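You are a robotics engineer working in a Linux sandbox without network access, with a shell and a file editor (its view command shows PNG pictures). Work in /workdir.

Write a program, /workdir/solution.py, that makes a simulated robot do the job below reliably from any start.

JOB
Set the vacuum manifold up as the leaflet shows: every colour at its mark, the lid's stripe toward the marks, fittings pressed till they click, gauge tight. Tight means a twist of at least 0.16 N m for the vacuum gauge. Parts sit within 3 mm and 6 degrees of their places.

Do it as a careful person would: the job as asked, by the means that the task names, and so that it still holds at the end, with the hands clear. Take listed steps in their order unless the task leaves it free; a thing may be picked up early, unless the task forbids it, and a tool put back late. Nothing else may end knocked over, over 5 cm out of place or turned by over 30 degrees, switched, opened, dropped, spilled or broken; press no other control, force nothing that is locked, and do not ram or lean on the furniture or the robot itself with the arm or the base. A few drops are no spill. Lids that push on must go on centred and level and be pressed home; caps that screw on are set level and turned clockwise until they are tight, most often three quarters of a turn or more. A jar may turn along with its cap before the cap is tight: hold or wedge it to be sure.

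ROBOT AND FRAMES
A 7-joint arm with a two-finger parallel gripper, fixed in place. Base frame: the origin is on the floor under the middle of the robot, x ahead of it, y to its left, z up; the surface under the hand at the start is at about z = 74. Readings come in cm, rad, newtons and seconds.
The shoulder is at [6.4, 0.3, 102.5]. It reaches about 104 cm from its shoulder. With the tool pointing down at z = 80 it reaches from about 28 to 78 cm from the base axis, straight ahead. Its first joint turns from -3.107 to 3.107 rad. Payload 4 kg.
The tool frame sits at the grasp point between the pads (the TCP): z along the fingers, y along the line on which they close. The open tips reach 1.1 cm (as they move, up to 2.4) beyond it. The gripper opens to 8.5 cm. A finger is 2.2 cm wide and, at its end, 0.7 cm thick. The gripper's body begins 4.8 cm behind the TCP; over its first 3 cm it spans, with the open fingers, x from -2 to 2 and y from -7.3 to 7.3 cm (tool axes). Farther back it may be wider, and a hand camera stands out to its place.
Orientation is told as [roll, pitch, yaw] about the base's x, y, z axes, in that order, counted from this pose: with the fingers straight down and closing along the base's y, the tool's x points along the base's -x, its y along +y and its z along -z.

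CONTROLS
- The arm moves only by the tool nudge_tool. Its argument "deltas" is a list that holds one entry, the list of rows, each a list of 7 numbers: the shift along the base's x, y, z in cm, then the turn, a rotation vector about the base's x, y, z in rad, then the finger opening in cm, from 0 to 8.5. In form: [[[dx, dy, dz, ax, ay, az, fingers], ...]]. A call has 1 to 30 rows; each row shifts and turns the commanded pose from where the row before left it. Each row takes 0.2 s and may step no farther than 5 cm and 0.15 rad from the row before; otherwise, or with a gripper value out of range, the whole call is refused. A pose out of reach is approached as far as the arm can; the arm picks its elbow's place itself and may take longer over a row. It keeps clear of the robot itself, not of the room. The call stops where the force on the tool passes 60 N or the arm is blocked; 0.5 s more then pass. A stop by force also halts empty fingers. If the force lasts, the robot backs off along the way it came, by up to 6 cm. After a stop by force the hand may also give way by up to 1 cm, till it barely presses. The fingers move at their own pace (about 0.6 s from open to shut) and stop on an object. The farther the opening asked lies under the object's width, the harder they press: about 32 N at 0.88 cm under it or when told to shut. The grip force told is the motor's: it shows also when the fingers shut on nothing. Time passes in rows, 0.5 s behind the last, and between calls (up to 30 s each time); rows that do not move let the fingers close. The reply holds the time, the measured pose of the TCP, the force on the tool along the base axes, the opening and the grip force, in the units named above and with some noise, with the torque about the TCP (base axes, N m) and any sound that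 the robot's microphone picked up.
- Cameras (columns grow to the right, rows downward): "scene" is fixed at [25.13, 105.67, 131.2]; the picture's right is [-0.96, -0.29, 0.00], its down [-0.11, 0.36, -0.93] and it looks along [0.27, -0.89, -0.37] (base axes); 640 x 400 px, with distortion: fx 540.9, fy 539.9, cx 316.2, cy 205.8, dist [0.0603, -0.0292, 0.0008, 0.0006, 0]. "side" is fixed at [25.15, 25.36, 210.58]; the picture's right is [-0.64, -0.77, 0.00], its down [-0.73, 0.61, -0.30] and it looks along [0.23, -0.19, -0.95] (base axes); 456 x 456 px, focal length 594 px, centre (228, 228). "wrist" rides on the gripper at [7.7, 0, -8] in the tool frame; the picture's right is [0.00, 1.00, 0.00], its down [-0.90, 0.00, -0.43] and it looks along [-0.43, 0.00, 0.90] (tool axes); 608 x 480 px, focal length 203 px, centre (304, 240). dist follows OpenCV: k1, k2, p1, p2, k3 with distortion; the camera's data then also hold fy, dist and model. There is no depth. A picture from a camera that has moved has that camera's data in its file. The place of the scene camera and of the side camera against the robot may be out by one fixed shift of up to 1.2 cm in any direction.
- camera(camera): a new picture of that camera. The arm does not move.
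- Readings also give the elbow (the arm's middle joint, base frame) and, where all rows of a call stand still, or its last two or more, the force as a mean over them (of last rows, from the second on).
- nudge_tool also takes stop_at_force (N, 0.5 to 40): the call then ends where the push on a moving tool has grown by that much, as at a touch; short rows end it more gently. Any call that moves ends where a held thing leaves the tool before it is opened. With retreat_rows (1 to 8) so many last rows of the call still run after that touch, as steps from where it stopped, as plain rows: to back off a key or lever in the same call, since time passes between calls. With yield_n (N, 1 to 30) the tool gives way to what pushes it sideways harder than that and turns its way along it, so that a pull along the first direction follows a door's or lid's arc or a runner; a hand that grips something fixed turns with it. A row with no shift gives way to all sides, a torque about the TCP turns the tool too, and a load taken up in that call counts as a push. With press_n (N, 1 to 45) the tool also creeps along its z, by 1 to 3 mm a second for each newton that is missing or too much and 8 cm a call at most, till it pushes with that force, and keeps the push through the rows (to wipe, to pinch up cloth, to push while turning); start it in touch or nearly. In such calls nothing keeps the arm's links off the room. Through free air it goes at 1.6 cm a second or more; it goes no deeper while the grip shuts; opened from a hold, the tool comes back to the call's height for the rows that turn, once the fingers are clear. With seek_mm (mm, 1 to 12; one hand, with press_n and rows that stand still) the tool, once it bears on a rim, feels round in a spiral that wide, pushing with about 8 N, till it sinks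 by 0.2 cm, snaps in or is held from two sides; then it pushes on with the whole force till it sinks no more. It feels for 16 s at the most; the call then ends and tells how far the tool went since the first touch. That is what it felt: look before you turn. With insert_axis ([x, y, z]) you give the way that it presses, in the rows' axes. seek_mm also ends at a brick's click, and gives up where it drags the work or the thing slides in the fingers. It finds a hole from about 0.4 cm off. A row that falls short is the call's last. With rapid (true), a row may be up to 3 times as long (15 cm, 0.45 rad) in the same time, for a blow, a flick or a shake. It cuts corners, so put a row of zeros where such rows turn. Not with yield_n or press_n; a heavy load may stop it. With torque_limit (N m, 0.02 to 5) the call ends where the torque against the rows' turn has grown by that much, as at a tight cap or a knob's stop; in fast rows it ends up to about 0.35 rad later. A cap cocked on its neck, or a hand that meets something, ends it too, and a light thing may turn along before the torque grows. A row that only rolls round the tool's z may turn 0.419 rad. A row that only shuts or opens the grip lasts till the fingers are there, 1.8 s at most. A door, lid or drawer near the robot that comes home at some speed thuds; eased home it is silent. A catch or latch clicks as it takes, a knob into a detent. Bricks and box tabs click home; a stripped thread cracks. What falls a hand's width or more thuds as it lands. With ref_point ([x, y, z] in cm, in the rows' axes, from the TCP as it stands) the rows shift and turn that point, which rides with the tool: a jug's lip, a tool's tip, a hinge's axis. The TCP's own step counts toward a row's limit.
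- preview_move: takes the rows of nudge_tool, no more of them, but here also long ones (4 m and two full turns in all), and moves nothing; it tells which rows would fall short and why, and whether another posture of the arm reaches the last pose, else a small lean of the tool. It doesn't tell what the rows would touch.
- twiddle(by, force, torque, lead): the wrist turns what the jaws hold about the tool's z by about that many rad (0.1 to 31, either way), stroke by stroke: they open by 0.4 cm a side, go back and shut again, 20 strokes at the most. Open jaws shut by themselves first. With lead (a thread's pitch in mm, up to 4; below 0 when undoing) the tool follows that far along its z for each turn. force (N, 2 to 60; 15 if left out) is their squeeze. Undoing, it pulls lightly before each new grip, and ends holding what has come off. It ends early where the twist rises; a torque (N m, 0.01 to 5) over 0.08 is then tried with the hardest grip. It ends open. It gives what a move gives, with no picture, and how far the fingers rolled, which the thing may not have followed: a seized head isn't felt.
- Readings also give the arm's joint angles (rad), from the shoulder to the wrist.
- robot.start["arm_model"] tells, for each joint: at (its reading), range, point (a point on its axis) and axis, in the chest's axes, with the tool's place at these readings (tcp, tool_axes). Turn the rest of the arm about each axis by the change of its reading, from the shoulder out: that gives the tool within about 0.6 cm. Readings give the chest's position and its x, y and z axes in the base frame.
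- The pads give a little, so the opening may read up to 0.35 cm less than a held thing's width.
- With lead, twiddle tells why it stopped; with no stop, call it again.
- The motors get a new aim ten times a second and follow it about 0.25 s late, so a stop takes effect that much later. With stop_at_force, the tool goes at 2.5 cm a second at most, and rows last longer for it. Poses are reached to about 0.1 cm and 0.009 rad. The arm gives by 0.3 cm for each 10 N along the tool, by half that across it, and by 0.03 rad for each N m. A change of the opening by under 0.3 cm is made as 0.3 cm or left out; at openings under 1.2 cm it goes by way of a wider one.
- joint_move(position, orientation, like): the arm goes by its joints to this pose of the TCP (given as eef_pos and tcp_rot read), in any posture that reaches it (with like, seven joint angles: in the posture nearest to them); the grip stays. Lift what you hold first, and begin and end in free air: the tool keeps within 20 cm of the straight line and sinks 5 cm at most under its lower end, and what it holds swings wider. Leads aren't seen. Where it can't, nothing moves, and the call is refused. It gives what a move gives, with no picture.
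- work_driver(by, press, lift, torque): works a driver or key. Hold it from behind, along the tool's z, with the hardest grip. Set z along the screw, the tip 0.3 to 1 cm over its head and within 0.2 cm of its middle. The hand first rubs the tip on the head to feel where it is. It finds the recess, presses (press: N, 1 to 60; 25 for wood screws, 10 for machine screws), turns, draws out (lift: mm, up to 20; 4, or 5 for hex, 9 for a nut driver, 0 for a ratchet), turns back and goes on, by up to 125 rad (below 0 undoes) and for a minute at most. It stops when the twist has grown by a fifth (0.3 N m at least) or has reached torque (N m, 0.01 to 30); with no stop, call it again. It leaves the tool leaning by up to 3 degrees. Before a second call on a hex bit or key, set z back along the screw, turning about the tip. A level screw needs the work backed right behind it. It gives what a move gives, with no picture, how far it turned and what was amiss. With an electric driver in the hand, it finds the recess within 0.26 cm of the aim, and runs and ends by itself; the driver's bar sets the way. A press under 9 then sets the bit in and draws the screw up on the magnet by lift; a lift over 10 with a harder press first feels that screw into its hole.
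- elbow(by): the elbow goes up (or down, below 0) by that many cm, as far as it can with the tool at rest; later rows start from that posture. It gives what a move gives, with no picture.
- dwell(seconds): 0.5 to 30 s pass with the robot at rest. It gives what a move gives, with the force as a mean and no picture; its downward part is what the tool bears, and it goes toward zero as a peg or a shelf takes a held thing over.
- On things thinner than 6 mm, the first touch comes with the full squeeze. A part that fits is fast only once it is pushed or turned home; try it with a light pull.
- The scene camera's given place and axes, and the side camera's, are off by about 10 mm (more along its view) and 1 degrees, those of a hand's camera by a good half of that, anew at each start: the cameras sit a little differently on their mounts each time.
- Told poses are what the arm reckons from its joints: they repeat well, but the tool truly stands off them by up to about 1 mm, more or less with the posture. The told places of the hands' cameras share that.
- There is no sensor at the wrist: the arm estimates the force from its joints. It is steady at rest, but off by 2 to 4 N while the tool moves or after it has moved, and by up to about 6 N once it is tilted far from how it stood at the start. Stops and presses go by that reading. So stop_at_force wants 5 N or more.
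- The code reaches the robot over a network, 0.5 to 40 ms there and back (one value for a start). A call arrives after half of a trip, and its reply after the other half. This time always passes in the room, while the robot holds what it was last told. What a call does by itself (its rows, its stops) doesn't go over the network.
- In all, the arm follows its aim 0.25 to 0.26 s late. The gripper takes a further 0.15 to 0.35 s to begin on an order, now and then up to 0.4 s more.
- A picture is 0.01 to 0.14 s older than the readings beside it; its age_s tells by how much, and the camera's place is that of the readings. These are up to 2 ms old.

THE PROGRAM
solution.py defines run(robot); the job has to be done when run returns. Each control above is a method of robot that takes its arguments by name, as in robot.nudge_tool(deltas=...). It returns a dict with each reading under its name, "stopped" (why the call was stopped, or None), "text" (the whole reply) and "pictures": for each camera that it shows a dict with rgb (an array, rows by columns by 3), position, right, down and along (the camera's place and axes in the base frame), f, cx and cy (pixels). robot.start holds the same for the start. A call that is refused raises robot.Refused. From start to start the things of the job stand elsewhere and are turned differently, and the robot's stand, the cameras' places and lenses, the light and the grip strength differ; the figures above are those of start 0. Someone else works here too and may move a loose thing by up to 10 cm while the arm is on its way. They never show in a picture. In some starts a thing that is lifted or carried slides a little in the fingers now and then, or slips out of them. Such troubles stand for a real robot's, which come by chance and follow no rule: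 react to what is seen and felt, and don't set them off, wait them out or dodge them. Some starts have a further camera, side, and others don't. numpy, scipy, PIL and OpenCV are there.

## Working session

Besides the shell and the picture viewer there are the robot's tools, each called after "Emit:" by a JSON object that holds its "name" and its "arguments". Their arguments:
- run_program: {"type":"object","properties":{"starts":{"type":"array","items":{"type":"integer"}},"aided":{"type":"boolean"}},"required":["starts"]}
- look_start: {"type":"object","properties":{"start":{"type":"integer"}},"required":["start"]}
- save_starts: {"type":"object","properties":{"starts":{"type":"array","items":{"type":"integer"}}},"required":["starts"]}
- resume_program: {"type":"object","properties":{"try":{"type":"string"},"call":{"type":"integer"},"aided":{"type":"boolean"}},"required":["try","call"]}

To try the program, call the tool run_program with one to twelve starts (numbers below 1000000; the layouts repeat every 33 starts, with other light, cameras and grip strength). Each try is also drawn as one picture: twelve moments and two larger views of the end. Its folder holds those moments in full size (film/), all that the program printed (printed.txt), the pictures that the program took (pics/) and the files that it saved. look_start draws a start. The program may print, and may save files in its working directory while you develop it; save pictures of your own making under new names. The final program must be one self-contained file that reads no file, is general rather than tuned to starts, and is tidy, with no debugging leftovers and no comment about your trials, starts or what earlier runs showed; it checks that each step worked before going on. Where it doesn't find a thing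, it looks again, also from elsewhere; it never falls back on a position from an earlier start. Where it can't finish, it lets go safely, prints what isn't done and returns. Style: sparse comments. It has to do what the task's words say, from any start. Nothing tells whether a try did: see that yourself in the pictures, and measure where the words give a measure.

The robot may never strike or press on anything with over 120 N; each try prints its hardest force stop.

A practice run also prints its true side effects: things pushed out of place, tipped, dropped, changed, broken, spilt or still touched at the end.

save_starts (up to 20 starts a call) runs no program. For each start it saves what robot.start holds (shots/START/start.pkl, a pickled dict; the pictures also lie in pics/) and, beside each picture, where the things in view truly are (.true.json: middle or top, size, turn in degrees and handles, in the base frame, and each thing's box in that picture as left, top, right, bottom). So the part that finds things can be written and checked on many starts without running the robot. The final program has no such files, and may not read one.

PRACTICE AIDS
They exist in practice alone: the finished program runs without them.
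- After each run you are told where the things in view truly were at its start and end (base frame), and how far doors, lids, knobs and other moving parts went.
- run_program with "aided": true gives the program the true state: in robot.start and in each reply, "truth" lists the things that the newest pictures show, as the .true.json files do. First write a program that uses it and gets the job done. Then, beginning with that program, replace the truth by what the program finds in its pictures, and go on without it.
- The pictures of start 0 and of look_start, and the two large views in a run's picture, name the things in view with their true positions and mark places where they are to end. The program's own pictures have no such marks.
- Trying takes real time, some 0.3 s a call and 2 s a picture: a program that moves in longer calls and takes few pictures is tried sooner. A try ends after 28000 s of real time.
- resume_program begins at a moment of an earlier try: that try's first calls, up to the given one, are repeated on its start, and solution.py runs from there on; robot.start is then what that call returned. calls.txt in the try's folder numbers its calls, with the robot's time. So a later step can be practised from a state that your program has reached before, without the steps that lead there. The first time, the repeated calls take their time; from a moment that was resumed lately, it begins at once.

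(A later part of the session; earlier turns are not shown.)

```bash
cd /workdir; sed -n 251,500p src/f_find.py
```

```text
    rolls = [Pose(R=turn(Z * a)) for a in np.arange(0, 6.2, PI / 3 if thing.spin > 0.1 else 7)]
    rough = [refine(thing, pose * roll, views[:3], blockers, (5, 3)) for pose in poses for roll in rolls]
    return max((refine(thing, f.pose, views[:3], blockers, (4, 3, 2, 1.5)) for f in sorted(rough, key=merit)[-2:]), key=merit)


def match_wing(thing, view, place):
    """The pose of a standing stopcock that is seen from close above, by the outline of its coloured body and wing."""
    middle = place + thing.pivot
    centre = view.project(middle)[0]
    rgb, free, share = (cv2.warpAffine(image, np.c_[4 * np.eye(2), 128 - 4 * centre], (256, 256), flags=cv2.INTER_CUBIC)
                        for image in (view.rgb, view.free.astype(np.float32), view.share(thing.colour)))
    grey = rgb.mean(2, keepdims=True)
    chroma = (rgb - grey) / (grey + 0.05)
    chroma -= np.median(chroma, (0, 1))
    tint = np.average(chroma[88:-88, 88:-88].reshape(-1, 3), 0, share[88:-88, 88:-88].ravel() + 1e-3)
    image = np.clip((chroma @ tint - np.linalg.norm(np.cross(chroma, tint), axis=2)) / (tint @ tint), 0, 1).astype(np.float32)

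    def match(yaw):
        drawing = np.zeros((192, 192), np.float32)
        for shape in (thing.model[k] for k in (1, 3, 2)):
            uv = (view.project(flat(place, yaw)(shape.points))[0] - centre) * 4 + 96
            cv2.fillConvexPoly(drawing, cv2.convexHull(np.int32(np.round(uv * 16))), float(shape.kind == thing.colour), shift=4)
        drawing = cv2.GaussianBlur(drawing, (0, 0), 3.5) * free[32:-32, 32:-32]
        _, score, _, at = cv2.minMaxLoc(cv2.matchTemplate(image, drawing, cv2.TM_CCOEFF_NORMED))
        return score, yaw, *at

    rough = max(map(match, deg(np.arange(0, 360, 10))))[1]
    fine = np.array([match(rough + a) for a in deg(np.arange(-10, 11))])
    score, yaw, *at = np.average(fine, 0, np.exp((fine[:, 0] - fine[:, 0].max()) / 0.002))
    return Fit(flat(view.on_plane(centre + (np.array(at) - 32) / 4, middle[2]) - thing.pivot, yaw), score, 100)


def band_vote(tube, pose, views):
    """How clearly the best side views show a standing tube's colour at this pose."""
    votes = [0.0]
    for view in views:
        ray = unit(pose.inv()(view.eye.p) - tube.pivot)
        points = pose([0.75 * level(heading(ray) + a) + z * Z for a in (-0.7, 0, 0.7) for z in (5.5, 6.2, 6.9)])
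        if ray[2] < 0.97 and view.sees(points).all():
            votes.append(float(view.match(tube.colour, view.project(points)[0]).mean()))
    return np.mean(sorted(votes)[-max(2, len(votes) // 2):])


class Port:
    """Where a narrow hole in a round boss may lie, judged by taps that bear on its rim, sink into it or slide off its outer edge."""

    spots = lattice(*[np.linspace(-1.2, 1.2, 61)] * 2, [0])[:, :, 0]

    def __init__(self, sight):
        self.expected = (4 + (self.spots @ sight / 0.14) ** 2 + (self.spots @ np.cross(Z, sight) / 0.09) ** 2) ** -3
        self.touches, self.testing = [], False

    def sinks(self, point):
        """For each place of the hole, the chances that a tap at the point sinks into it, and beside its boss."""
        distance = np.linalg.norm((self.spots - point)[..., :2], axis=2)
        return 0.95 * ramp(distance, 0.16, 0.03), 0.95 * ramp(distance, 0.58, 0.76)

    def next_tap(self, touch):
        """The best point for the next tap, or None if this touch is in the hole."""
        def spread(chance, kernel):
            return cv2.filter2D(chance, -1, kernel - kernel[0, 0], borderType=cv2.BORDER_CONSTANT) + kernel[0, 0]

        def entropy(p):
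            return -p * np.log(p) - (1 - p) * np.log(1 - p)

        def best(value):
            return self.spots.reshape(-1, 3)[value.argmax()]

        self.touches.append(touch)
        rim, chance = np.median([t[2] for t in self.touches if t[2] > LUER - 0.22] or [LUER - 0.15]), self.expected
        for touch in self.touches:
            (inside, outside), sunk = self.sinks(touch), touch[2] < rim - 0.33
            chance = chance * (0.01 + inside + outside if sunk else 0.99 - inside - outside)
            chance /= chance.sum()
        odds = sunk * (touch[2] > -0.33) * (chance * inside).sum() / (chance * outside).sum()
        if odds > 30:
            return None
        hit, fall = self.sinks(0)
        self.testing = odds > 1 and not self.testing
        if self.testing:
            return touch + 0.3 * unit((touch - best(spread(chance * outside, hit))) * (1, 1, 0))
        if len(self.touches) < 5 or spread(chance, hit).max() > 0.3:
            return best(spread(chance, hit))
        return best(entropy(spread(chance, 0.02 + hit + fall)) - spread(chance, entropy(0.02 + hit + fall)))


class Target:
    """Poses to set a thing at, the height to come in at, and how far short of them it may be let go."""

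    def __init__(self, poses, above=4.0, spare=0.0):
        self.poses, self.above, self.spare = poses, above, spare


class Seat:
    """A place on a parent thing: the point where a thing's origin ends, and how deep it sinks to get there."""

    def __init__(self, parent, point, depth, yaws=deg(np.arange(0, 360, 15)), spare=0.0):
        self.parent, self.point, self.depth, self.yaws, self.spare = parent, point, depth, yaws, spare
        self.seen = Pose()  # the parent as seen from just over the seat, in its own frame

    @property
    def ready(self):
        return self.parent.done or not self.parent.seat

    @property
    def pose(self):
        parent = self.parent.pose * self.seen
        return flat(parent(self.point), parent.yaw)

    def target(self):
        return Target([self.pose * flat((0, 0, 0), yaw) for yaw in self.yaws], self.depth + 1.6, self.spare)

    def holds(self, thing, pose):
        if not self.ready:
            return False
        off = pose(thing.pivot) - self.pose(thing.pivot)
        turned = len(self.yaws) < 3 and np.abs(wrap(pose.yaw - self.pose.yaw - np.array(self.yaws))).min() > 0.06
        return pose.R[2, 2] > 0.93 and np.hypot(*off[:2]) < 0.5 and -0.9 < off[2] < 0.45 and not turned


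class Scene:
    """All the things of the job and where they were last seen."""

    def __init__(self):
        self.tank, self.leaflet, self.parts_tray, self.lid_tray = Tank("tank"), Leaflet("leaflet"), PartsTray("parts tray"), LidTray("lid tray")
        self.gauge, self.rack, self.lid, self.plug = Gauge("gauge"), Rack("rack"), Lid("lid"), Plug("plug")
        self.tubes, self.stopcocks, self.columns = ([kind(c) for c in COLOURS] for kind in (Tube, Stopcock, Column))
        self.things = [self.tank, self.leaflet, self.parts_tray, self.lid, self.rack, self.lid_tray, self.gauge, *self.tubes, *self.columns, *self.stopcocks, self.plug]
        self.ground = None
        x = dict(zip(ORDER, PLACES))
        self.gauge.seat = Seat(self.tank, GAUGE_PORT - 0.5 * Z, 0.5)
        self.rack.seat = Seat(self.tank, (0, 0, TANK_FLOOR), RIM_Z - TANK_FLOOR, (0, PI))
        self.lid.seat = Seat(self.tank, (0, 0, RIM_Z - LIP), LIP, (0,))
        for tube in self.tubes:
            tube.seat = Seat(self.rack, (x[tube.colour], 0, 0.35), RACK_TOP - 0.35, spare=1.6)
        for fitting in self.stopcocks + [self.plug]:
            fitting.seat = Seat(self.lid, (x[fitting.colour], 0, PORT_TOP - LUER), LUER)
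        for column, stopcock in zip(self.columns, self.stopcocks):
            column.seat = Seat(stopcock, (0, 0, stopcock.length - LUER), LUER)
        self.steps = [[self.gauge], [self.rack], self.tubes, [self.lid], self.stopcocks + [self.plug], self.columns]

    @property
    def lying(self):
        return [t for t in self.things if t.keys and t.pose and not t.upright]

    def solids(self, *without):
        return [solid for t in self.things if (t.pose or t.last) and t not in without for solid in t.solids(t.pose or t.last)]

    def blockers(self, *without):
        return [solid for t in self.things if t.pose and t not in without for solid in t.opaque(t.pose)]

    def obstacles(self, *without):
        return Obstacles(self.solids(*without))

    def place(self, thing, pose):
        """Gives a thing a new pose; what is mounted on it goes along."""
        for other in self.things:
            if other.rides_on(thing) and other is not thing:
                other.pose = pose * (thing.pose.inv() * other.pose)
        thing.pose = pose

    def give_way(self, thing):
        """Corrects a tray's pose by as much as a thing that lies beside one of its bars seems to sink into it."""
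        for tray in (t for t in (self.parts_tray, self.lid_tray) if t.pose and thing in self.lying):
            depth = -Obstacles(tray.opaque(tray.pose), -99).gap(thing.body)
            for pose in (tray.pose * Pose(depth * way) for way in (X, -X, Y, -Y) if 0.03 < depth < 0.55):
                if Obstacles(tray.opaque(pose), -99).gap(thing.body) > -0.03:
                    tray.pose = pose
                    break

    def refit(self, thing, views, reaches=(4, 3, 2, 1.5)):
        blockers = in_the_way(self.blockers(thing), views, thing.centre, thing.length * 0.7) if thing.keys else self.blockers(thing)
        return refine(thing, thing.pose, views, blockers, reaches)

    def credible(self, thing, result, without=(), keen=0.0):
        """Whether a fit is good, and for a small thing: whether it rests on something without sinking into it."""
        placed = (thing.keys or thing is self.lid) and thing.seat.holds(thing, result.pose) or thing in self.columns and self.slotted(thing, result.pose)
        good = merit(result) > thing.least - max(keen, 0.12 * bool(placed))
        if not good or not thing.keys:
            return good
        others = self.obstacles(thing, *without)
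        axis = result.pose(np.outer(np.linspace(0, 1, 11), Z) * thing.length)
        return others.gap(axis[6:10]) > 0.3 and others.gap(axis, 4) < thing.radius + 0.8

    def search(self, things, views, area, keen=0.0):
        """Looks for things within an area (x0, x1, y0, y1). Sets the poses of those it finds, and gives the others."""
        missing = list(things)

        def take(thing, result):
            if thing in missing and self.credible(thing, result, missing, keen):
                thing.pose, thing.merit = result.pose, merit(result)
                missing.remove(thing)

        for thing in [t for t in things if not t.keys]:
            covers = [s for t in (self.lid, self.rack) if t.pose and t not in missing and thing is self.lid_tray for s in t.opaque(t.pose)]
            poses = sweep(thing, views, area, self.ground, covers) + ([thing.seat.pose] if thing.seat else [])
            fits = [refine(thing, pose, best_views(views, pose.p, count=4), covers, (8, 6, 4, 3, 2)) for pose in poses] if thing.model else [Fit(poses[0], 1, 100)]
            best = max(fits, key=merit)
            take(thing, along_row(thing, best, best_views(views, best.pose.p, count=4)) if thing in (self.lid, self.rack) else best)
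        votes = [(band_vote(tube, slot, views), tube, slot) for tube in missing if tube in self.tubes for slot in self.slots(tube)]
        for vote, tube, slot in sorted(votes, key=lambda v: -v[0]):
            take(tube, Fit(slot, vote, 100))
        for kind, key_of in self.keyed(missing):
            wanted = [t for t in key_of if t in missing]
            taken, blockers = self.solids(*missing), self.blockers(*missing)
            if not wanted:
                continue
            alike = self.tank.flats(kind) + (blockers if kind not in HUES else [
                s for t in self.things if t.pose and t not in missing and (t.colour == kind or t is self.leaflet) for s in t.solids(t.pose)])
            fronts = [Box(self.lid.pose, (-10.5, -2.2, LID_TOP), (10.5, 2.2, PORT_TOP))] if self.lid.done and kind == "dark" else []
            rest = [unexplained(view, kind, alike, self.ground, fronts) for view in views]
            spots = seeds(rest, kind, area, self.ground, taken, blockers, 0.5 * min(t.radius for t in wanted), 2 + len(wanted))
            fits = [[fit_at(t, seed, key_of[t], views, blockers) for seed in spots] +
                    [fit_at(t, pose(t.pivot), t.pivot, views, blockers, [pose]) for pose in self.expected(t, views, blockers)] for t in wanted]
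            print("FITS", kind, [[(np.round(f.pose(t.pivot)).astype(int).tolist(), "%.2f %.2f %.2f" % (f.edges, f.like, merit(f))) for f in row if merit(f) > 0.3] for t, row in zip(wanted, fits)]) if "VERBOSE" in globals() else 0  #DBG
            choices = [[(t, f) for f in row if self.credible(t, f, missing, keen)] + [None] for t, row in zip(wanted, fits)]
            sets = [[c for c in choice if c] for choice in product(*choices)]
            apart = [s for s in sets if all(np.linalg.norm(f.pose(key_of[t]) - g.pose(key_of[u])) > 1.2 for (t, f), (u, g) in combinations(s, 2))]
            for thing, result in max(apart, key=lambda s: sum(merit(f) - 0.25 + 0.08 * t.stays(f.pose) for t, f in s)):
                take(thing, result)
        return missing

    def slots(self, thing):
        """The poses in which a small thing can stand in the holes of its tray."""
        tray = self.lid_tray if thing in (self.plug, self.gauge) else self.parts_tray
        return [tray.pose * Pose(point) for point in thing.slots if tray.pose]

    def slotted(self, thing, pose):
        return pose.R[2, 2] > 0.97 and any(np.linalg.norm(pose(thing.pivot) - slot(thing.pivot)) < 0.5 for slot in self.slots(thing))

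    def expected(self, thing, views, blockers):
        """Those of a small thing's usual places at which the views show something like it."""
        poses = self.slots(thing) + [pose for pose in (thing.pose or thing.last, thing.seat.ready and thing.seat.pose) if pose]
        scores = [likeness(thing, pose.p[None], pose.R[None, :, 2], best_views(views, pose(thing.pivot), blockers), blockers, 0.05)[0] for pose in poses]
        return [pose for pose, score in zip(poses, scores) if score > 0.63 or score > 0.48 and score >= sorted(scores)[-2:][0]]

    def keyed(self, things):
        """The small things in groups that share a kind of surface to look for."""
        groups = {}
        for thing in things:
            for kind, key in thing.keys:
                groups.setdefault((kind, thing is self.gauge), {})[thing] = key
        return [(kind, group) for (kind, _), group in groups.items()]
```

```bash
cd /workdir; cat src/g_job.py
```

```text
# ---------------------------------------------------------------- the job

HOME = Pose((50, 0, 103), aimed(0, 0.25, 0))
TRIES = 6
MARGIN = 0.18  # that the fingers keep from other things
PRESSES = (15, 24, 30, 36, 44)
FORK = 0.6  # the fingers' opening for pushing


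class Setback(Exception):
    """A step went wrong and has to be begun again."""


class Hand:
    """Looking, taking and carrying."""

    def __init__(self, robot):
        self.robot, self.arm, self.lens, self.scene = robot, Arm(robot), Lens(), Scene()
        self.held, self.hold, self.grip, self.width, self.lifted, self.slid = None, None, None, 0.0, 0.0, None
        self.troubles = (Setback, robot.Refused, ValueError)
        self.rounds, self.doubted, self.idle, self.failed, self.margin = 0, np.zeros(3), np.zeros(3), [], MARGIN

    def look(self):
        view = View(self.robot.camera(camera="wrist")["pictures"]["wrist"], self.arm.opening, self.lens)
        self.lens.offsets.append(view.tool.twist_to(self.arm.pose))
        view.tool = view.tool.moved(np.median(self.lens.offsets, 0))
        return view

    def clearance(self, *openings, thing=None, hold=None):
        """A function that tells how far the hand, and a thing held in it, keep from everything else."""
        obstacles = self.scene.obstacles(thing)
        load = hold(thing.hull()) if hold else None
        return lambda pose: min([obstacles.hand_gap(pose, o) for o in openings] + ([obstacles.gap(pose(load))] if hold else []))

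    def move(self, *poses, **options):
        if not self.arm.move(*poses, **options):
            raise Setback(self.arm.stopped)

    def set_fingers(self, opening):
        """Opens or closes the empty fingers, after rising till they have room for it."""
        arm = self.arm
        if abs(opening - arm.opening) > 0.15:
            gap = self.clearance(*np.linspace(arm.opening, opening, 4))
            self.rise(arm.aim.p[2] + next((h for h in range(12) if gap(arm.aim + h * Z) > 0.7), 12))
            arm.stay(1, grip=opening)

    def go(self, goal, easy=False):
        """Moves to a pose by a clear way, if there is one."""
        gap = self.clearance(self.arm.opening, thing=self.held, hold=self.hold)
        if reachable(goal) and gap(goal) > 0.9:
            for way, q in plans(self.arm.q, self.arm.aim, goal, gap):
                if not easy or abs(q[4]) < 1.5 and abs(q[2]) < 0.9:
                    self.move(*way)
                    return True
        return False

    def rise(self, height=100.0):
        for shift in (Z * (height - self.arm.aim.p[2]), Z * 0.6 * (height - self.arm.aim.p[2]) - 5 * X, 4 * Z, Z):
            if self.arm.aim.p[2] < height and track(self.arm.q, [self.arm.aim + shift]) is not None:
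                self.move(self.arm.aim + shift)

    def climb(self, height):
        """Works the hand upward, with small shifts and turns that keep the joints off their limits."""
        gap, q, way = self.clearance(self.arm.opening), self.arm.q, [self.arm.aim]
        while way[-1].p[2] < height:
            steps = [way[-1].moved(np.r_[2.5 * Z + 2.5 * shift, 0.15 * spin]) for shift in (0 * X, X, -X, Y, -Y) for spin in (0 * X, X, -X, Y, -Y, Z, -Z)]
            least = min(gap(way[-1]) - 0.05, 1.0)
            ends = [(end, pose) for pose in steps for end in [track(q, [pose])] if end is not None and gap(pose) > least]
            if not ends:
                break
            q, pose = max(ends, key=lambda e: min(room(e[0]), 0.6) + 0.3 * gap(e[1]) - 0.02 * np.linalg.norm(e[1].p - HOME.p))
            way.append(pose)
        self.move(*way)

    def rest(self):
        """Takes up the posture from which the table is reached best."""
        self.rise()
        high = HOME + 4 * Z
        if not (self.go(Pose(high.p, self.arm.aim.R)) or self.go(high)):
            self.climb(high.p[2])
        q = postures(high, np.zeros(1))[0]
        if not self.arm.jump(high, q[np.abs(q[:, 4]).argmin()]):
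            raise Setback("no way to the rest pose")
        self.arm.stay(2, grip=OPEN)

    def lookouts(self, points, eyes, costs):
        """Clear tool poses that show the points from one of the camera places `eyes`, the cheapest first."""
        outward = heading(points.mean(0) - SHOULDER)
        turns = np.array([self.arm.aim.R] + [aimed(outward + deg(spin), deg(lean), outward) for lean in (0, 15, 30, 45) for spin in range(-150, 151, 30)])
        rays = np.einsum("rji,epj->erpi", turns @ self.lens.mount.R, points[None] - eyes[:, None])
        u, v = np.moveaxis(rays[..., :2] / np.maximum(rays[..., 2:], 0.1), -1, 0)
        hidden = (np.abs(u) > 1.3) | (v < -1.05) | (v > 0.12)
        for solid in self.held.opaque(self.hold) if self.held else ():
            hidden |= solid.hides(self.lens.mount(rays), self.lens.mount.p)
        places = eyes[:, None] - turns @ self.lens.mount.p
        reach = np.linalg.norm(places - HAND * turns[:, :, 2] - SHOULDER, axis=2)
        cost = np.add.outer(costs, [0.25 * np.linalg.norm(rotvec(R @ self.arm.aim.R.T)) + 0.4 * (1 + R[2, 2]) for R in turns])
        cost += 4 * hidden.mean(2) + 0.3 * np.hypot(u.mean(2), v.mean(2) + 0.35) + 99 * (np.abs(reach - 49) > 22)
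        gap = self.clearance(self.width, thing=self.held, hold=self.hold) if self.held else self.clearance(OPEN, 5.0, 1.0)
        poses = (Pose(places[e, r], turns[r]) for e, r in zip(*np.unravel_index(np.argsort(cost, None)[:400], cost.shape)) if cost[e, r] < 90)
        return (pose for pose in poses if gap(pose) > 1.0)

    def peer(self, points, eyes, costs):
        """Takes a picture of the points from the cheapest camera place that can be reached, or else from farther off."""
        if not self.held:
            self.set_fingers(OPEN)
        middle = points.mean(0)
        for stretch in (1, 1.1, 1.5):
            if any(self.go(pose, easy=not self.held) for pose in islice(self.lookouts(points, middle + (eyes - middle) * stretch, costs), 12)):
                return self.look()
            if not self.held:
                self.rest()
        raise Setback("no place to look from")

    def look_at(self, thing, others=()):
        """A close picture of a thing, from another side than the other views."""
        points = thing.pose(thing.hull())
        points = points[::len(points) // 24 + 1]
        standing = bool(thing.keys) and thing.upright
        winged = thing in self.scene.stopcocks and thing.seat.holds(thing, thing.pose)
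        distance, tilt = (9.5, 22) if winged else (12.5, 32 if standing else 18) if thing.keys else (19, 22)
        blockers = [b for b in self.scene.blockers(thing) if b.distance(thing.centre) < 14]
        eyes, costs = [], []
        for slope, azimuth in product((10, 20, 30, 42), range(0, 360, 30)):
            ray = level(deg(azimuth)) * np.sin(deg(slope)) + Z * np.cos(deg(slope))
            hidden = np.any([b.hides(points, thing.centre + ray * distance) for b in blockers] + [np.zeros(len(points))], 0).mean()
            apart = min([np.linalg.norm(np.cross(ray, unit(v.eye.p - thing.centre))) for v in others], default=1)
            behind = winged * (1 - np.cos(deg(azimuth) - thing.pose.yaw))
            for stretch in (1, 1.25, 1.6):
                eyes.append(thing.centre + ray * distance * stretch)
                costs.append(3 * hidden + abs(slope - tilt) / 40 + 1.5 * (stretch - 1) + 4 * max(0, 0.6 - apart) + behind)
        return self.peer(points, np.array(eyes), np.array(costs))

    def look_down(self, point, height, size):
        """A picture of a square of the table, from about above it."""
        shifts = lattice([-8, -4, 0], [-3, 0, 3], [0, 3, 7]).reshape(-1, 3)
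        return self.peer(point + corners((-size, -size, 0), (size, size, 0)), point + height * Z + shifts, np.linalg.norm(shifts, axis=1) / 6)

    def area(self, centre=None, size=0):
        if centre is not None:
            return centre[0] - size, centre[0] + size, centre[1] - size, centre[1] + size
        x, y, _ = self.scene.tank.pose.p
        return x - 32, x + 30, y - 62, y + 62

    def scan(self):
        """Pictures of the whole working area; each round takes them from other places."""
        x, y, _ = self.scene.tank.pose.p + 5 * level(2.4 * self.rounds) * (self.rounds > 0)
        self.rounds += 1
        return [self.look_down(np.array((x + dx, y + dy, TABLE)), 29, 12) for dx, dy in ((-6, 40), (-4, 19), (-12, 0), (-4, -22), (0, -44))]

    def scan_tray(self):
        tray = self.scene.parts_tray.pose
        side = 1 if self.rounds % 2 else -1
        spots = [(-4, 6 * side), (4, -6 * side), (4, 6 * side), (12, 7 * side), (12, -5 * side)] + [(20, 6), (20, -6), (9, 14), (9, -14)] * (self.rounds > 1)
        return [self.look_down(tray((x, y, 1)), 19.5, 7) for x, y in spots] if tray else []

    def look_closer(self, poses):
        """A picture of the tank from the first of the poses that can be reached, in a list."""
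        if not any(self.go(drawn_in(pose)) for pose in poses):
            return []
        view = self.look()
        seen = find_tank([view])
        if seen and np.linalg.norm(seen.p - self.scene.tank.pose.p) > 3.5:
            raise Setback("the tank has been moved")
        return [view]

    def learn_lens(self, views, strict):
        self.scene.tank.pose, agreed = calibrate(self.lens, self.scene.tank.pose, views)
        if strict and not agreed:
            raise Setback("the views of the tank disagree")

    def survey(self, strict):
        """Finds the tank, learns how the camera sits, and looks for all things."""
        scene, near = self.scene, self.look_first()
        marks = scene.tank.pose((0, MARK_Y, MARK_Z))
        self.find_table(near)
        for spin, lean, toward, back in ((110, 5, 0, (7, 0, 14.5)), (60, 30, 90, (4, 0, 16.5)), (-60, 30, -90, (4, 0, 16.5)), (-120, 10, 0, (7, 0, 14.5))):
            R = aimed(deg(spin), deg(lean), deg(toward))
            near += self.look_closer(Pose(marks - R @ back + rise * Z, R) for rise in (0, 3, 6))
        self.learn_lens(near, strict)
        views = near + self.scan()
        self.find_table(views)
        scene.search([t for t in scene.things[2:] if not t.keys or t in scene.tubes], views, self.area())
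        R = aimed(0, deg(5), 0)
        low = self.look_closer(Pose(marks - R @ (8, 0, height), R) for height in range(5, 14))
        self.learn_lens(near + low, strict)
        views += low
        scene.search([t for t in scene.things[2:] if not t.keys and not t.pose], views, self.area(), keen=0.08)
        views += self.scan_tray()
        scene.search(scene.things[2:], views, self.area(), keen=0.08)

    def find_table(self, views):
        """Finds the table top, and the leaflet that stands behind the tank."""
        scene = self.scene
        x, y, _ = scene.tank.pose.p
        scene.ground = Ground(views)
        scene.search([scene.leaflet], views, (x + 7, x + 25, y - 30, y + 30))

    def look_first(self):
        """Pictures from the rest pose or beside it, till they show the tank."""
        View(self.robot.start["pictures"]["wrist"], self.arm.opening, self.lens)
        self.rest()
        views = []
        for shift in ((0, 0, 0), (4, -14, -2), (4, 14, -2), (-6, 0, 3)):
            if self.go(HOME + shift):
                views.append(self.look())
                self.scene.tank.pose = find_tank(views)
                if self.scene.tank.pose:
                    return views
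        raise Setback("the tank is not to be seen")

    def confirm(self, thing, views):
        """Fits a thing and its neighbours to new views; looks round it for those that are not where they were."""
        scene, centre = self.scene, thing.centre
        lost = []
        for other in sorted((t for t in scene.things[2:] if t.pose and (t is thing or not t.done)), key=lambda t: bool(t.keys)):
            if other is thing or other.keys and np.linalg.norm(other.centre - centre) < 8 or not other.keys and other.solids(other.pose)[0].distance(centre) < 6:
                result = scene.refit(other, views, (8, 5, 3, 2, 1.5))
                if other is thing and merit(result) < thing.least + 0.15:
                    result = max(result, scene.refit(thing, views, (16, 12, 8, 5, 3, 2, 1.5)), key=merit)
                if other is thing and not thing.keys:
                    result = along_row(thing, result, views, scene.blockers(thing))
                log("  refit", other.name, "%.2f %d" % (result.score, result.count), result.pose(other.pivot) - other.centre)  #DBG
                placed = other is thing and result.count > 40 and (
                    result.edges > 0.33 and thing.seat.holds(thing, result.pose) or thing.keys and result.edges > 0.45 and scene.slotted(thing, result.pose))
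                if placed or merit(result) > other.least + 0.08 and (other is thing or result.count > 120):
                    other.pose, other.merit = result.pose, merit(result)
                elif other is thing or result.count > 200 and merit(result) < other.least - 0.1:
                    lost.append(other)
        unknown = [t for t in scene.things[2:] if t.keys and (not t.pose or t in lost or thing in lost and t.colour == thing.colour and not t.done
                                                              and np.linalg.norm(t.centre - centre) < 8)]
        wanted = [t for t in lost if not t.keys] + unknown
        missing = scene.search(wanted, views, self.area(centre, 12)) if wanted else []
        log("  searched", [t.name for t in wanted], "missing", [t.name for t in missing]) if wanted else 0  #DBG
        if thing in missing:
            thing.last, thing.pose = thing.pose, None
        return bool(thing.pose) and np.linalg.norm(thing.centre - centre) < 2

    def hunt(self, thing):
        """Looks for a missing thing round where it was, then on the whole table, then in the tray."""
        scene, views = self.scene, []
        if thing.last:
            spot = np.r_[thing.last(thing.pivot)[:2], max(TABLE, thing.last.p[2] - 3)]
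            views = [self.look_down(spot + 7 * level(self.rounds + k * 2 * PI / 3), 20, 7) for k in range(3)]
            scene.search([t for t in scene.things[2:] if not t.pose], views, self.area(spot, 14), keen=0.1)
        for scan in (self.scan, self.scan_tray)[:1 + bool(thing.keys)]:
            if not thing.pose:
                views += scan()
                self.follow_tank(views)
                scene.search([t for t in scene.things[2:] if not t.pose or not t.done], views, self.area(), keen=0.07 if scan == self.scan else 0.14)

    def find(self, thing):
        """Makes sure where a thing is now. Gives the close views that show it."""
        for _ in range(4):
            if not thing.pose:
                self.hunt(thing)
            if thing.pose:
                views = [self.look_at(thing)]
                views.append(self.look_at(thing, views))
                if self.confirm(thing, views):
                    self.scene.give_way(thing)
                    return views
        raise Setback("not found")

    def follow_tank(self, views):
        """Sees whether the tank has been moved, and if so takes its new place. Tells whether the views show it."""
        scene = self.scene
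        result = fit_flat(MARKS, scene.tank.pose, views, reaches=(8, 5, 3, 2), blockers=scene.blockers(scene.tank, self.held) + self.load())
        pose = result.pose if merit(result) > 0.35 else find_tank(views)
        log("  tank %.2f" % merit(result), pose and pose.p - scene.tank.pose.p)  #DBG
        if pose and np.abs(pose.twist_to(scene.tank.pose) * (1, 1, 1, 0, 0, 10)).max() > 0.4:
            scene.place(scene.tank, pose + (TABLE - pose.p[2]) * Z)
        return bool(pose)

    def load(self):
        return self.held.opaque(self.arm.pose * self.hold) if self.held else []

    def check_tank(self):
        """Looks at the marks, to be sure where the tank stands."""
        tank = self.scene.tank
        for height in (19, 27, 33):
            eyes = lattice([-6, 0, 6], [-8, -11, -14], [height, height + 3]).reshape(-1, 3)
            if self.follow_tank([self.peer(tank.pose([mark.centre for mark in MARKS]), tank.pose(eyes), np.abs(eyes[:, 1]) / 20)]):
                return
        raise Setback("the tank is not to be seen")

    def takes(self, thing, grips, without=()):
        """The grips that are clear and in reach, each with its opening, the best first."""
        obstacles, out = self.scene.obstacles(thing, *without), []
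        for grip in grips:
            tool = thing.pose * grip.pose
            if 26 < np.linalg.norm(wrist(tool)) < 72.0:
                options = []
                for slack in (0.35, 0.7, 1.1, 1.8):
                    opening = min(grip.width + slack, OPEN)
                    gap = min(obstacles.hand_gap(tool, opening, 0.8), obstacles.hand_gap(tool, grip.width, 0.8) if slack < 0.4 else 1)
                    if gap < self.margin or min(obstacles.hand_gap(tool + h * Z, opening, 0.2) for h in (0.7, 1.5, 2.5, 3.5)) < self.margin:
                        break
                    options.append((grip.cost + 3 * max(0, 0.32 - gap) + 1.2 * max(0, 0.9 - slack) + 0.1 * abs(slack - 1.1), opening))
                if options:
                    out.append((*min(options), grip))
        return [(grip, opening) for _, opening, grip in sorted(out, key=lambda o: o[0])]

    def puts(self, thing, grip, width, target, least=0.1):
        """The tool poses that set a gripped thing at the target and can let go there, the best first."""
        obstacles, out = self.scene.obstacles(thing), []
        for pose in target.poses:
            tool = pose * grip
            q = [postures(end, np.zeros(1))[0] for end in (tool, tool + target.above * Z)]
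            if len(q[0]) and len(q[1]) and tool.R[2, 2] < 0.05:
                gaps = [min(obstacles.hand_gap(tool + h * Z, width, 1.0), obstacles.hand_gap(tool + h * Z, width + 0.4, 1.0) + 0.15) for h in {0, target.spare}]
                ease = min(room(q[0]).max(), room(q[1]).max(), 0.5)
                if min(max(gaps), ease) > least:
                    out.append((-5 * min(*gaps, 0.6) - 2 * ease + 0.3 * (1 - tool.R[:2, 2] @ unit(tool.p - SHOULDER)[:2]), tool))
        return [tool for _, tool in sorted(out, key=lambda o: o[0])]

    def lift_height(self, thing, tool, gap):
        return next((h for h in np.arange(3.0, 14) if gap(tool + h * Z) > 0.9), 14.0)

    def shunned(self, tool, more=()):
        """Whether a tool pose is much like one that has been tried in vain."""
        return any(np.linalg.norm(tool.p - other.p) < 0.6 and np.linalg.norm(rotvec(tool.R @ other.R.T)) < 0.1 for other in [*self.failed, *more])

    def choose(self, thing, grips, target, tries=24):
        """A grip, its opening and the way to it, such that the thing can then be carried to the target."""
        seen = []
        for grip, opening in self.takes(thing, grips):
            tool = thing.pose * grip.pose
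            ends = not self.shunned(tool, seen) and reachable(tool) and self.puts(thing, grip.pose, grip.width, target)
            if not ends:
                continue
            seen.append(tool)
            if len(seen) > tries:
                break
            laden = self.clearance(grip.width, thing=thing, hold=grip.pose.inv())
            lifted = tool + self.lift_height(thing, tool, laden) * Z
            for way, q in plans(self.arm.q, self.arm.aim, tool + 3.5 * Z, self.clearance(opening), [tool, lifted]):
                for end in ends[:8]:
                    if any(plans(q, lifted, end + target.above * Z, laden, [end])):
                        log("  grip", "cost %.2f" % grip.cost, "open %.2f" % opening, "lean %.0f" % np.degrees(between(tool.R[:, 2], -Z)), grip.pose.p, "axis", grip.pose.R[2], "tried", len(seen))  #DBG
                        return grip, opening, way
        return None

    def reach(self, thing, views, grip, opening, way):
        """Sets the open fingers round a thing, after a last look at it."""
        arm, before = self.arm, thing.pose
        self.set_fingers(opening)
        self.move(*way)
        arm.stay(2)
        view = self.look()
        alone, result = (self.scene.refit(thing, v) for v in ([view], views + [view, view]))
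        aside = np.linalg.norm(np.cross(alone.pose(thing.pivot) - thing.centre, unit(thing.centre - view.eye.p)))
        log("  last look %.2f %d aside %.2f, all %.2f" % (alone.edges, alone.count, aside, result.score), result.pose(thing.pivot) - thing.centre)  #DBG
        if alone.count < 30 or alone.edges > (0.22 if thing.keys else 0.6 * thing.least) and aside < 0.6:
            thing.pose = thing.plumb(result.pose) if before.R[2, 2] > 0.9999 and result.pose.R[2, 2] > 0.99 else result.pose
        elif np.linalg.norm(self.doubted - thing.centre) > 0.4:
            self.doubted = thing.centre
            raise Setback("it has been moved")
        change = align(before.R[:, 2], thing.pose.R[:, 2]) if thing.keys else thing.pose.R @ before.R.T
        tool = Pose(thing.centre, change) * Pose(-before(thing.pivot)) * before * grip.pose
        tool += max(0, 0.25 - self.scene.obstacles(thing).hand_gap(tool, grip.width, 0.5)) * Z
        self.failed.append(before * grip.pose)
        self.move(arm.exact(tool + 3 * Z), step=1.2)
        if self.scene.obstacles().hand_gap(tool + 1.2 * Z, opening) > 0.3:
            self.move(arm.exact(tool + 1.2 * Z), step=1.2)
        arm.move(arm.exact(tool), step=0.3, stop_at_force=9)
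        log("  at grip", arm.pose.p - tool.p, arm.force, arm.stopped)  #DBG
        if arm.pose.p[2] > tool.p[2] + 0.25:
            raise Setback("the fingers met something")

    def take(self, thing, views, grip, opening, way):
        self.reach(thing, views, grip, opening, way)
        self.shut(thing, grip)
        self.lift()

    def shut(self, thing, grip):
        """Closes the fingers on a thing, which thereby lines up with the pads."""
        arm = self.arm
        arm.clicked = False
        arm.stay(1, grip=0)
        log("  shut %.2f of %.2f" % (arm.opening, grip.width), arm.reply["gripper_force"], arm.force, arm.stopped)  #DBG
        if arm.opening < 0.2 or abs(arm.opening - grip.width + 0.1) > 0.4 and not grip.rough:
            raise Setback("the grip is not right")
        self.failed.pop()
        self.held, self.grip, self.width = thing, grip, arm.opening + 0.1 if grip.rough else grip.width
        self.hold = hold = arm.pose.inv() * thing.pose
        if grip.rough:
            return
        pinch = hold.inv()((0, 0, finger_tip(grip.width) - 0.7))
        if thing.keys:
            pinch, change = Z * pinch[2], align(hold.R[:, 2], hold.R[:, 2] * (1, 0, 1))
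        else:
            k = np.abs(hold.R[1]).argmax()
            pinch[k], change = 0, align(hold.R[:, k], Y * np.sign(hold.R[1, k]))
        self.hold = Pose(hold(pinch) * (1, 0, 1), change) * Pose(-hold(pinch)) * hold

    def holding(self):
        return bool(self.held) and self.arm.opening > max(0.15, 0.15 if self.grip.rough else self.width - 0.5)

    def check_grip(self):
        if not self.holding():
            raise Setback("it has slipped out")

    def check_hold(self, view):
        """Refines where the held thing sits in the fingers; it may have slid."""
        self.check_grip()
        thing, own = self.held, copy(view)
        own.tool = Pose()
        pinch, hold = Z * (finger_tip(self.width) - 0.7), self.hold
        sight = unit((pinch - self.lens.mount.p) * (1, 0, 1))
        axes = np.c_[np.cross(Y, sight), Y, sight]

        def place(x):
            return Pose(pinch + axes @ x[:3], turn(x[3:6])) * Pose(-pinch) * hold * flat((0, 0, 0), x[6])

        spin = thing.spin if thing.keys else 1e-4
        rock = 0.04 if self.grip.by_rim else 0.012
        firm = fit(thing.model, place, [0.08, 0.1, 0.03, rock, rock, 0.01, spin], [own], (5, 3, 2, 1.5), swell=0.6)
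        slid = fit(thing.model, place, [0.4, 0.1, 0.12 if thing.keys else 0.25, rock + 0.01, 0.12, 0.02, spin], [own], (14, 9, 6, 4, 2.5, 1.5), swell=0.6)
        log("  hold firm %.2f %d" % (firm.score, firm.count), firm.x, "slid %.2f" % slid.score, slid.x)  #DBG
        self.hold = (slid if slid.score > 1.15 * firm.score + 0.03 + 0.2 * abs(slid.x[2] * bool(thing.keys)) else firm).pose

    def lift(self):
        """Lifts the held thing clear, and sees that it still sits well in the fingers."""
        arm, before = self.arm, self.hold
        self.lifted = self.lift_height(self.held, arm.aim, self.clearance(self.width, thing=self.held, hold=self.hold))
        self.idle = arm.force
        self.move(arm.aim + 1 * Z, step=0.4, stop_at_force=9)
        self.move(arm.aim + (self.lifted - 1) * Z, step=2)
        if self.grip.rough:
            self.width = arm.opening + 0.1
            return self.check_grip()
        self.check_hold(self.look())
        pinch = Z * (finger_tip(self.width) - 0.7)
        slide = np.linalg.norm(self.hold(before.inv()(pinch)) - pinch)
        if slide > max(0.3, self.grip.contact - 0.7) and self.slid is not self.held:
            self.slid = self.held
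            raise Setback("it slides in the fingers")

    def carry(self, target):
        """Brings the held thing over the target."""
        arm, thing = self.arm, self.held
        gap = self.clearance(self.width, thing=thing, hold=self.hold)
        for end in self.puts(thing, self.hold.inv(), self.width, target, -0.2):
            for way, _ in plans(arm.q, arm.aim, end + target.above * Z, gap, [end]):
                self.move(*way, step=3, swing=0.12)
                return end
        self.failed.append(thing.pose * self.hold.inv())
        raise Setback("no way to carry it")

    def let_go(self):
        """Opens the fingers as far as there is room, and draws them back."""
        arm, thing = self.arm, self.held
        thing.pose, self.held, self.hold = arm.pose * self.hold, None, None
        others = self.scene.obstacles(thing)
        opening = max([self.width + 0.3] + [o for o in self.width + np.array([0.5, 0.7, 1.0, 1.4]) if o <= OPEN and others.hand_gap(arm.pose, o) > 0.3])
        arm.stay(1, grip=opening)
        arm.stay(2)
        gap = self.clearance(opening)
        steps = [[arm.aim + d * h for h in np.arange(0.7, 12, 0.7)] for d in (Z, -arm.aim.R[:, 2], unit(Z - arm.aim.R[:, 2]))]
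        steps = [s[:next((k for k in range(3, len(s)) if gap(s[k]) > 1.3), len(s)) + 1] for s in steps]
        way = max(steps, key=lambda s: min(gap(pose) for pose in s) - 9 * (track(arm.q, s[-1:]) is None))
        self.move(way[1], step=0.5)
        self.move(way[-1], step=1.5)
        arm.aim = arm.pose
```

```bash
cd /workdir; sed -n 1,270p src/h_steps.py
```

```text
class Job(Hand):
    """The leaflet's steps."""

    def sight(self, seat, view):
        """Refines the place of a seat from a picture taken just over it. Tells whether it is still about there."""
        scene, there, seat.seen = self.scene, True, Pose()
        chain = [t for t in (scene.parts_tray, scene.tank, scene.rack, scene.lid) if seat.parent.rides_on(t)]
        for thing in chain:
            riders = [t for t in scene.things if t.keys and t.rides_on(thing)] * (thing is scene.lid)
            model = thing.dressed(riders) if thing is scene.lid else thing.model
            blockers = scene.blockers(thing, self.held, scene.tank, *riders) + self.load()
            result = fit_flat(model, thing.pose, [view], shift=0.12, rise=0.09, spin=0.01, reaches=(6, 4, 2.5, 1.5), blockers=blockers)
            if result.count > 40 and result.score < 1.3 * thing.sure:
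                wider = fit_flat(model, thing.pose, [view], shift=0.6, spin=0.04, reaches=(16, 10, 6, 4, 2.5, 1.5), blockers=blockers)
                result = wider if wider.score > 1.3 * result.score else result
            log("  sight", thing.name, "%.2f %d" % (result.score, result.count), result.x[[0, 1, 2, 5]] * (1, 1, 1, 57.3) if result.count else 0)  #DBG
            if result.count > (20 if result.score > 0.55 else 40):
                there = result.score > thing.sure
                found = result.pose + -result.x[2] * Z
                if there and np.hypot(*result.x[:2]) > 0.3:
                    scene.place(thing, found)
                elif there and thing is chain[-1]:
                    seat.seen = seat.parent.pose.inv() * found * thing.pose.inv() * seat.parent.pose
        return there

    def hover(self, seat, gap):
        """Sets the held thing upright just over its seat, by pictures of both."""
        arm = self.arm
        for _ in range(3):
            view = self.look()
            self.check_hold(view)
            if not self.sight(seat, view):
                self.rise(arm.aim.p[2] + 3)
                self.check_tank()
                self.carry(seat.target())
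                view = self.look()
                if not self.sight(seat, view):
                    raise Setback("its place is not to be seen")
            now = arm.pose * self.hold
            if len(seat.yaws) < 3:
                want = min(seat.target().poses, key=lambda pose: abs(wrap(pose.yaw - now.yaw)))
            else:
                want = Pose(seat.pose.p, align(now.R[:, 2], Z) @ now.R)
            want += (seat.depth + gap) * Z
            error = now.twist_to(want)
            log("  hover error", error)  #DBG
            self.move(arm.exact(want * self.hold.inv()), step=0.5, swing=0.05, stop_at_force=12)
            if np.linalg.norm(error[:2]) < 0.2 and np.linalg.norm(error[3:]) < 0.04:
                break
        self.move(arm.exact(want * self.hold.inv()), step=0.5)

    def offset(self, seat):
        """The held thing's distance beside its seat, and its height over it."""
        off = (self.arm.pose * self.hold).p - seat.pose.p
        return np.hypot(*off[:2]), off[2]

    def where(self, seat):  #DBG
        now = self.arm.pose * self.hold  #DBG
        return "%s tilt %s F %s" % ((now.p - seat.pose.p) @ seat.pose.R, (now.R[:2, 2] * 57.3).round(1), self.arm.force)  #DBG

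    def push(self, force, rows=2, **options):
        """Presses straight down, giving way to the side load that the last press built up."""
        arm = self.arm
        aside = 0.015 * (arm.force - self.idle) * (1, 1, 0) * (arm.force[2] - self.idle[2] > 6)
        if arm.send([arm.aim + aside] * rows, press_n=float(force), insert_axis=[0, 0, -1], **options):
            arm.aim = arm.pose + -(arm.force - self.idle) * (0.015, 0.015, 0.06)
        log("  push", force, options, {k: v for k, v in arm.reply.items() if k not in KNOWN})  #DBG

    def tap(self, seat, over):
        """Brings the held thing straight down from a tool pose till it touches. Tells where its tip came to rest, counted from the seat."""
        arm = self.arm
        if np.linalg.norm(over.p - arm.pose.p) > 0.12:
            self.move(arm.exact(arm.pose + max(0.3, over.p[2] - arm.pose.p[2]) * Z), arm.exact(over), step=0.4)
            self.move(arm.exact(over))
        arm.move(arm.aim + -(self.offset(seat)[1] + 0.45) * Z, step=0.12, stop_at_force=5)
        log("  tap", self.where(seat), bool(arm.stopped))  #DBG
        return (arm.pose * self.hold).p - seat.pose.p

    def probe(self, seat):
        """Taps round the expected place of a narrow hole till the held thing's tip drops in. Tells whether it has."""
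        start = self.arm.pose
        port, tip = Port(unit((start(self.lens.mount.p) - seat.pose.p) * (1, 1, 0))), (start * self.hold).p - seat.pose.p
        goal = tip
        for _ in range(30):
            goal = port.next_tap(self.tap(seat, start + (goal - tip) * (1, 1, 0)))
            if goal is None:
                return True
        return False

    def lower(self, seat, attempt):
        """Lowers the held thing into a wide opening, and feels for it if it bears on the rim. Tells whether it is in."""
        arm, deep = self.arm, seat.depth > 2
        arm.move(arm.aim + -(0.45 + min(seat.depth + 0.05, 1.6)) * Z, step=0.2 if deep else 0.15, stop_at_force=6)
        log("  lowered", self.where(seat), bool(arm.stopped))  #DBG
        if self.offset(seat)[1] > seat.depth - 0.35 or deep and arm.stopped:
            self.push(6, seek_mm=(2 if self.held.keys else 3) + 0.5 * attempt)
            log("  sought", self.where(seat))  #DBG
        aside, height = self.offset(seat)
        if height > max(seat.depth - 0.35, 0.2) or aside > (0.9 if seat.parent is self.scene.parts_tray else 0.45):
            return False
        if deep and height > 0.3:
            arm.move(arm.aim + -(height - 0.4) * Z, step=0.4, stop_at_force=8)
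            arm.move(arm.aim + -(self.offset(seat)[1] + 0.3) * Z, step=0.15, stop_at_force=6)
            log("  down", self.where(seat), bool(arm.stopped))  #DBG
        return self.offset(seat)[1] < max(0.6, seat.spare + 0.1)

    def insert(self, seat, pressing):
        """Works the held thing into its seat, and if asked presses it till it clicks."""
        arm, narrow = self.arm, seat.depth == LUER
        for attempt in range(3 if narrow else 4):
            self.hover(seat, 0.45)
            self.idle = arm.force
            log("  over", self.where(seat))  #DBG
            if (self.probe(seat) if narrow else self.lower(seat, attempt)) and (not pressing or self.press(seat, PRESSES[:2 + attempt])):
                return
            self.move(arm.aim + (seat.depth + 0.8 - self.offset(seat)[1]) * Z, step=0.4, stop_at_force=20)
        raise Setback("it does not go in")

    def bring(self, thing, views, seat):
        """Sets a thing into a seat, if there is a grip for that. A plug or column held from above is pressed home at once."""
        scene = self.scene
        choice = self.choose(thing, thing.grips(), seat.target())
        if not choice:
            return False
        self.take(thing, views, *choice)
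        thing.was_done = False
        if thing is scene.lid:
            self.check_tank()
        self.carry(seat.target())
        self.insert(seat, seat.depth == LUER and thing not in scene.stopcocks and (self.hold.R[2, 2] < -0.95 or self.grip.by_rim))
        if thing is scene.lid:
            self.press(seat, (12,))
        fast = seat.depth == LUER and self.arm.clicked and thing not in scene.stopcocks
        self.let_go()
        if seat.spare:
            thing.pose += (seat.pose.p[2] - thing.pose.p[2]) * Z
        if fast:
            self.settle(thing)
        return True

    def holes(self, thing, shunned=None):
        """Free holes of the tray in which a column can stand: the narrow ones first, and of these the roomiest."""
        tray = self.scene.parts_tray
        loose = self.scene.obstacles(thing, tray)
        seats = [Seat(tray, (x, y, 1.4), top - 1.4, spare=1.3) for x, _, top in BARS[1:] for y in BAR_HOLES if tray.pose]
        loose.floor, space = -99, {}
        for seat in seats:
            space[seat] = loose.gap(seat.pose(np.outer(np.arange(seat.depth, 8), Z)), 5)
            if shunned:
                space[seat] *= min(1, np.linalg.norm(seat.pose.p - shunned.centre) / 16) ** 2
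        return sorted((s for s in seats if space[s] > 1.6), key=lambda s: (s.point[0], 0.02 * np.linalg.norm(s.pose.p[:2]) - space[s]))[:5]

    def goals(self, thing):
        """Where a thing goes next: a lying column is first stood up in the tray, to be taken from above."""
        return self.holes(thing) if thing in self.scene.columns and not thing.upright else [thing.seat]

    def bare_spots(self, thing):
        """Points of the table that are well in reach, those with most room for a thing first."""
        scene = self.scene
        solids, size = scene.solids(thing), max(thing.length / 2, 2) if thing.keys else 10
        spots = scene.ground.bare[(scene.ground.bare[:, :2] % 2 == 0).all(1)]
        spots = spots[np.abs(np.linalg.norm(spots[:, :2], axis=1) - 52) < 16]
        space = np.min([solid.distance(spots + 0.5 * Z) for solid in solids] + [scene.ground.margin(spots) - 1], 0).clip(max=size + 5)
        return spots[np.argsort(-space + 0.03 * np.linalg.norm(spots - thing.centre, axis=1))]

    def rests(self, thing):
        """Poses in which a thing can lie on a bare part of the table."""
        others, poses = Obstacles(self.scene.solids(thing), 0), []
        for spot in self.bare_spots(thing)[:1 if thing.keys else 12]:
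            for yaw in deg(np.arange(0, 360, 15)):
                if thing.keys:
                    side = heading(thing.pose.R[2]) if not thing.upright else 0
                    pose = Pose(spot + (thing.radius + 0.1) * Z, turn(Z * yaw) @ turn(-Y * PI / 2) @ turn(-Z * side)) * Pose(-np.array(thing.pivot))
                else:
                    pose = flat(spot, yaw)
                points = pose(thing.hull())
                if others.gap(points) > 1.2 and self.scene.ground.margin(points).min() > 1:
                    poses.append(pose)
        return poses

    def shift(self, thing, views):
        """Lays a thing where it can be taken well, if there is a grip for that."""
        before, poses = thing.pose, []
        for pose in self.rests(thing) if self.takes(thing, thing.spare_grips()) else ():
            thing.pose = pose
            goals = [seat.target() for seat in self.goals(thing)[:1] if seat.ready]
            for grip, _ in self.takes(thing, sorted(thing.grips(), key=lambda g: g.cost)[:24])[:4]:
                if reachable(pose * grip.pose) and all(self.puts(thing, grip.pose, grip.width, goal) for goal in goals):
                    poses.append(pose)
                    break
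        thing.pose = before
        choice = self.choose(thing, thing.spare_grips(), Target(poses))
        if not choice:
            return False
        self.take(thing, views, *choice)
        self.set_down(self.carry(Target(poses)))
        return True

    def set_down(self, end):
        arm = self.arm
        self.check_grip()
        self.idle = arm.force
        if arm.move(arm.exact(end + 1 * Z), step=0.5, stop_at_force=7):
            arm.move(arm.exact(end + -0.1 * Z), step=0.2, stop_at_force=6)
        if arm.pose.p[2] > end.p[2] + 0.6:
            self.push(6, seek_mm=3)
            arm.move(Pose(np.r_[arm.pose.p[:2], end.p[2]], arm.aim.R), step=0.3, stop_at_force=6)
        self.let_go()

    def reach_from_above(self, thing, views):
        """Sets the open fingers round a seated thing along its axis; at a stopcock, with the camera over the wing."""
        facing = thing.pose.yaw if thing in self.scene.stopcocks else heading(thing.centre - SHOULDER)
        thing.pose, grips = thing.plumb(thing.pose), thing.top_grips()
        for grip in grips:
            grip.pose = thing.pose.inv() * eased(thing.pose * grip.pose)
            grip.cost += 10 * abs(wrap((thing.pose * grip.pose).yaw - facing))
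        for grip, opening in self.takes(thing, grips):
            tool = thing.pose * grip.pose
            for way, _ in plans(self.arm.q, self.arm.aim, tool + 3.5 * Z, self.clearance(opening), [tool]):
                self.reach(thing, views, grip, opening, way)
                return grip
        raise Setback("no grip from above")

    def tighten(self):
        """Screws the held gauge in. Tells whether it has become tight."""
        arm = self.arm
        for _ in range(6):
            arm.read(self.robot.twiddle(by=12.0, force=15, torque=0.22, lead=1.0))
            log("  twiddle", arm.pose.p, arm.stopped, arm.reply["fingers rolled"])  #DBG
            if "torque asked" in arm.reply["text"]:
                return True
        return False

    def press(self, seat, forces=PRESSES):
        """Presses the held thing ever harder till it clicks, then eases off. Tells whether it clicked."""
        start = self.offset(seat)[1]
        for force in forces:
            if not self.arm.clicked and self.offset(seat)[1] > start - 0.7:
                self.push(force, 7)
                log("  pressed", force, self.where(seat))  #DBG
        self.push(max(self.idle[2], 0) + 3, 8)
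        log("  eased", self.where(seat))  #DBG
        return self.arm.clicked

    def wing_error(self, pose):
        """The turn that would make a stopcock's wing point toward the marks."""
        return wrap(self.scene.tank.pose.yaw - PI / 2 - pose.yaw)

    def rolls(self, *angles):
        """Tool poses for turning the hand about its axis by one angle after another, if the wrist can do that."""
        totals = np.cumsum((0,) + angles)
        poses = [self.arm.aim * flat((0, 0, 0), -a) for a, b in zip(totals, totals[1:]) for a in np.linspace(a, b, 4)[1:]]
        return poses if track(self.arm.q, poses) is not None else None

    def see_wing(self, thing):
        """Takes a stopcock's pose from a picture of it between the open fingers, and sets these evenly round its head. Tells how far the wing is from the camera's side."""
        arm, floor = self.arm, thing.seat.pose.p[2]
        result = match_wing(thing, self.look(), np.r_[thing.pose.p[:2], floor + 0.08])
        log("  wing %.1f (was %.1f) score %.2f 0" % (np.degrees(result.pose.yaw), np.degrees(thing.pose.yaw), result.score), result.pose.p - arm.pose.p)  #DBG
        if result.score < 0.6:
            raise Setback("it is not between the fingers")
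        thing.pose = result.pose
        shift = np.r_[thing.pose.p[:2], floor + thing.lows[0] + 0.15] - arm.pose(Z * finger_tip(thing.width))
        self.move(arm.exact(arm.pose + np.clip(shift, -0.3, 0.3)), step=0.3)
        return wrap(thing.pose.yaw - arm.pose.yaw)

    def turn_wing(self, thing, grip):
        """Grips the stopcock between the open fingers by two facets of its head, and turns its wing toward the marks."""
```

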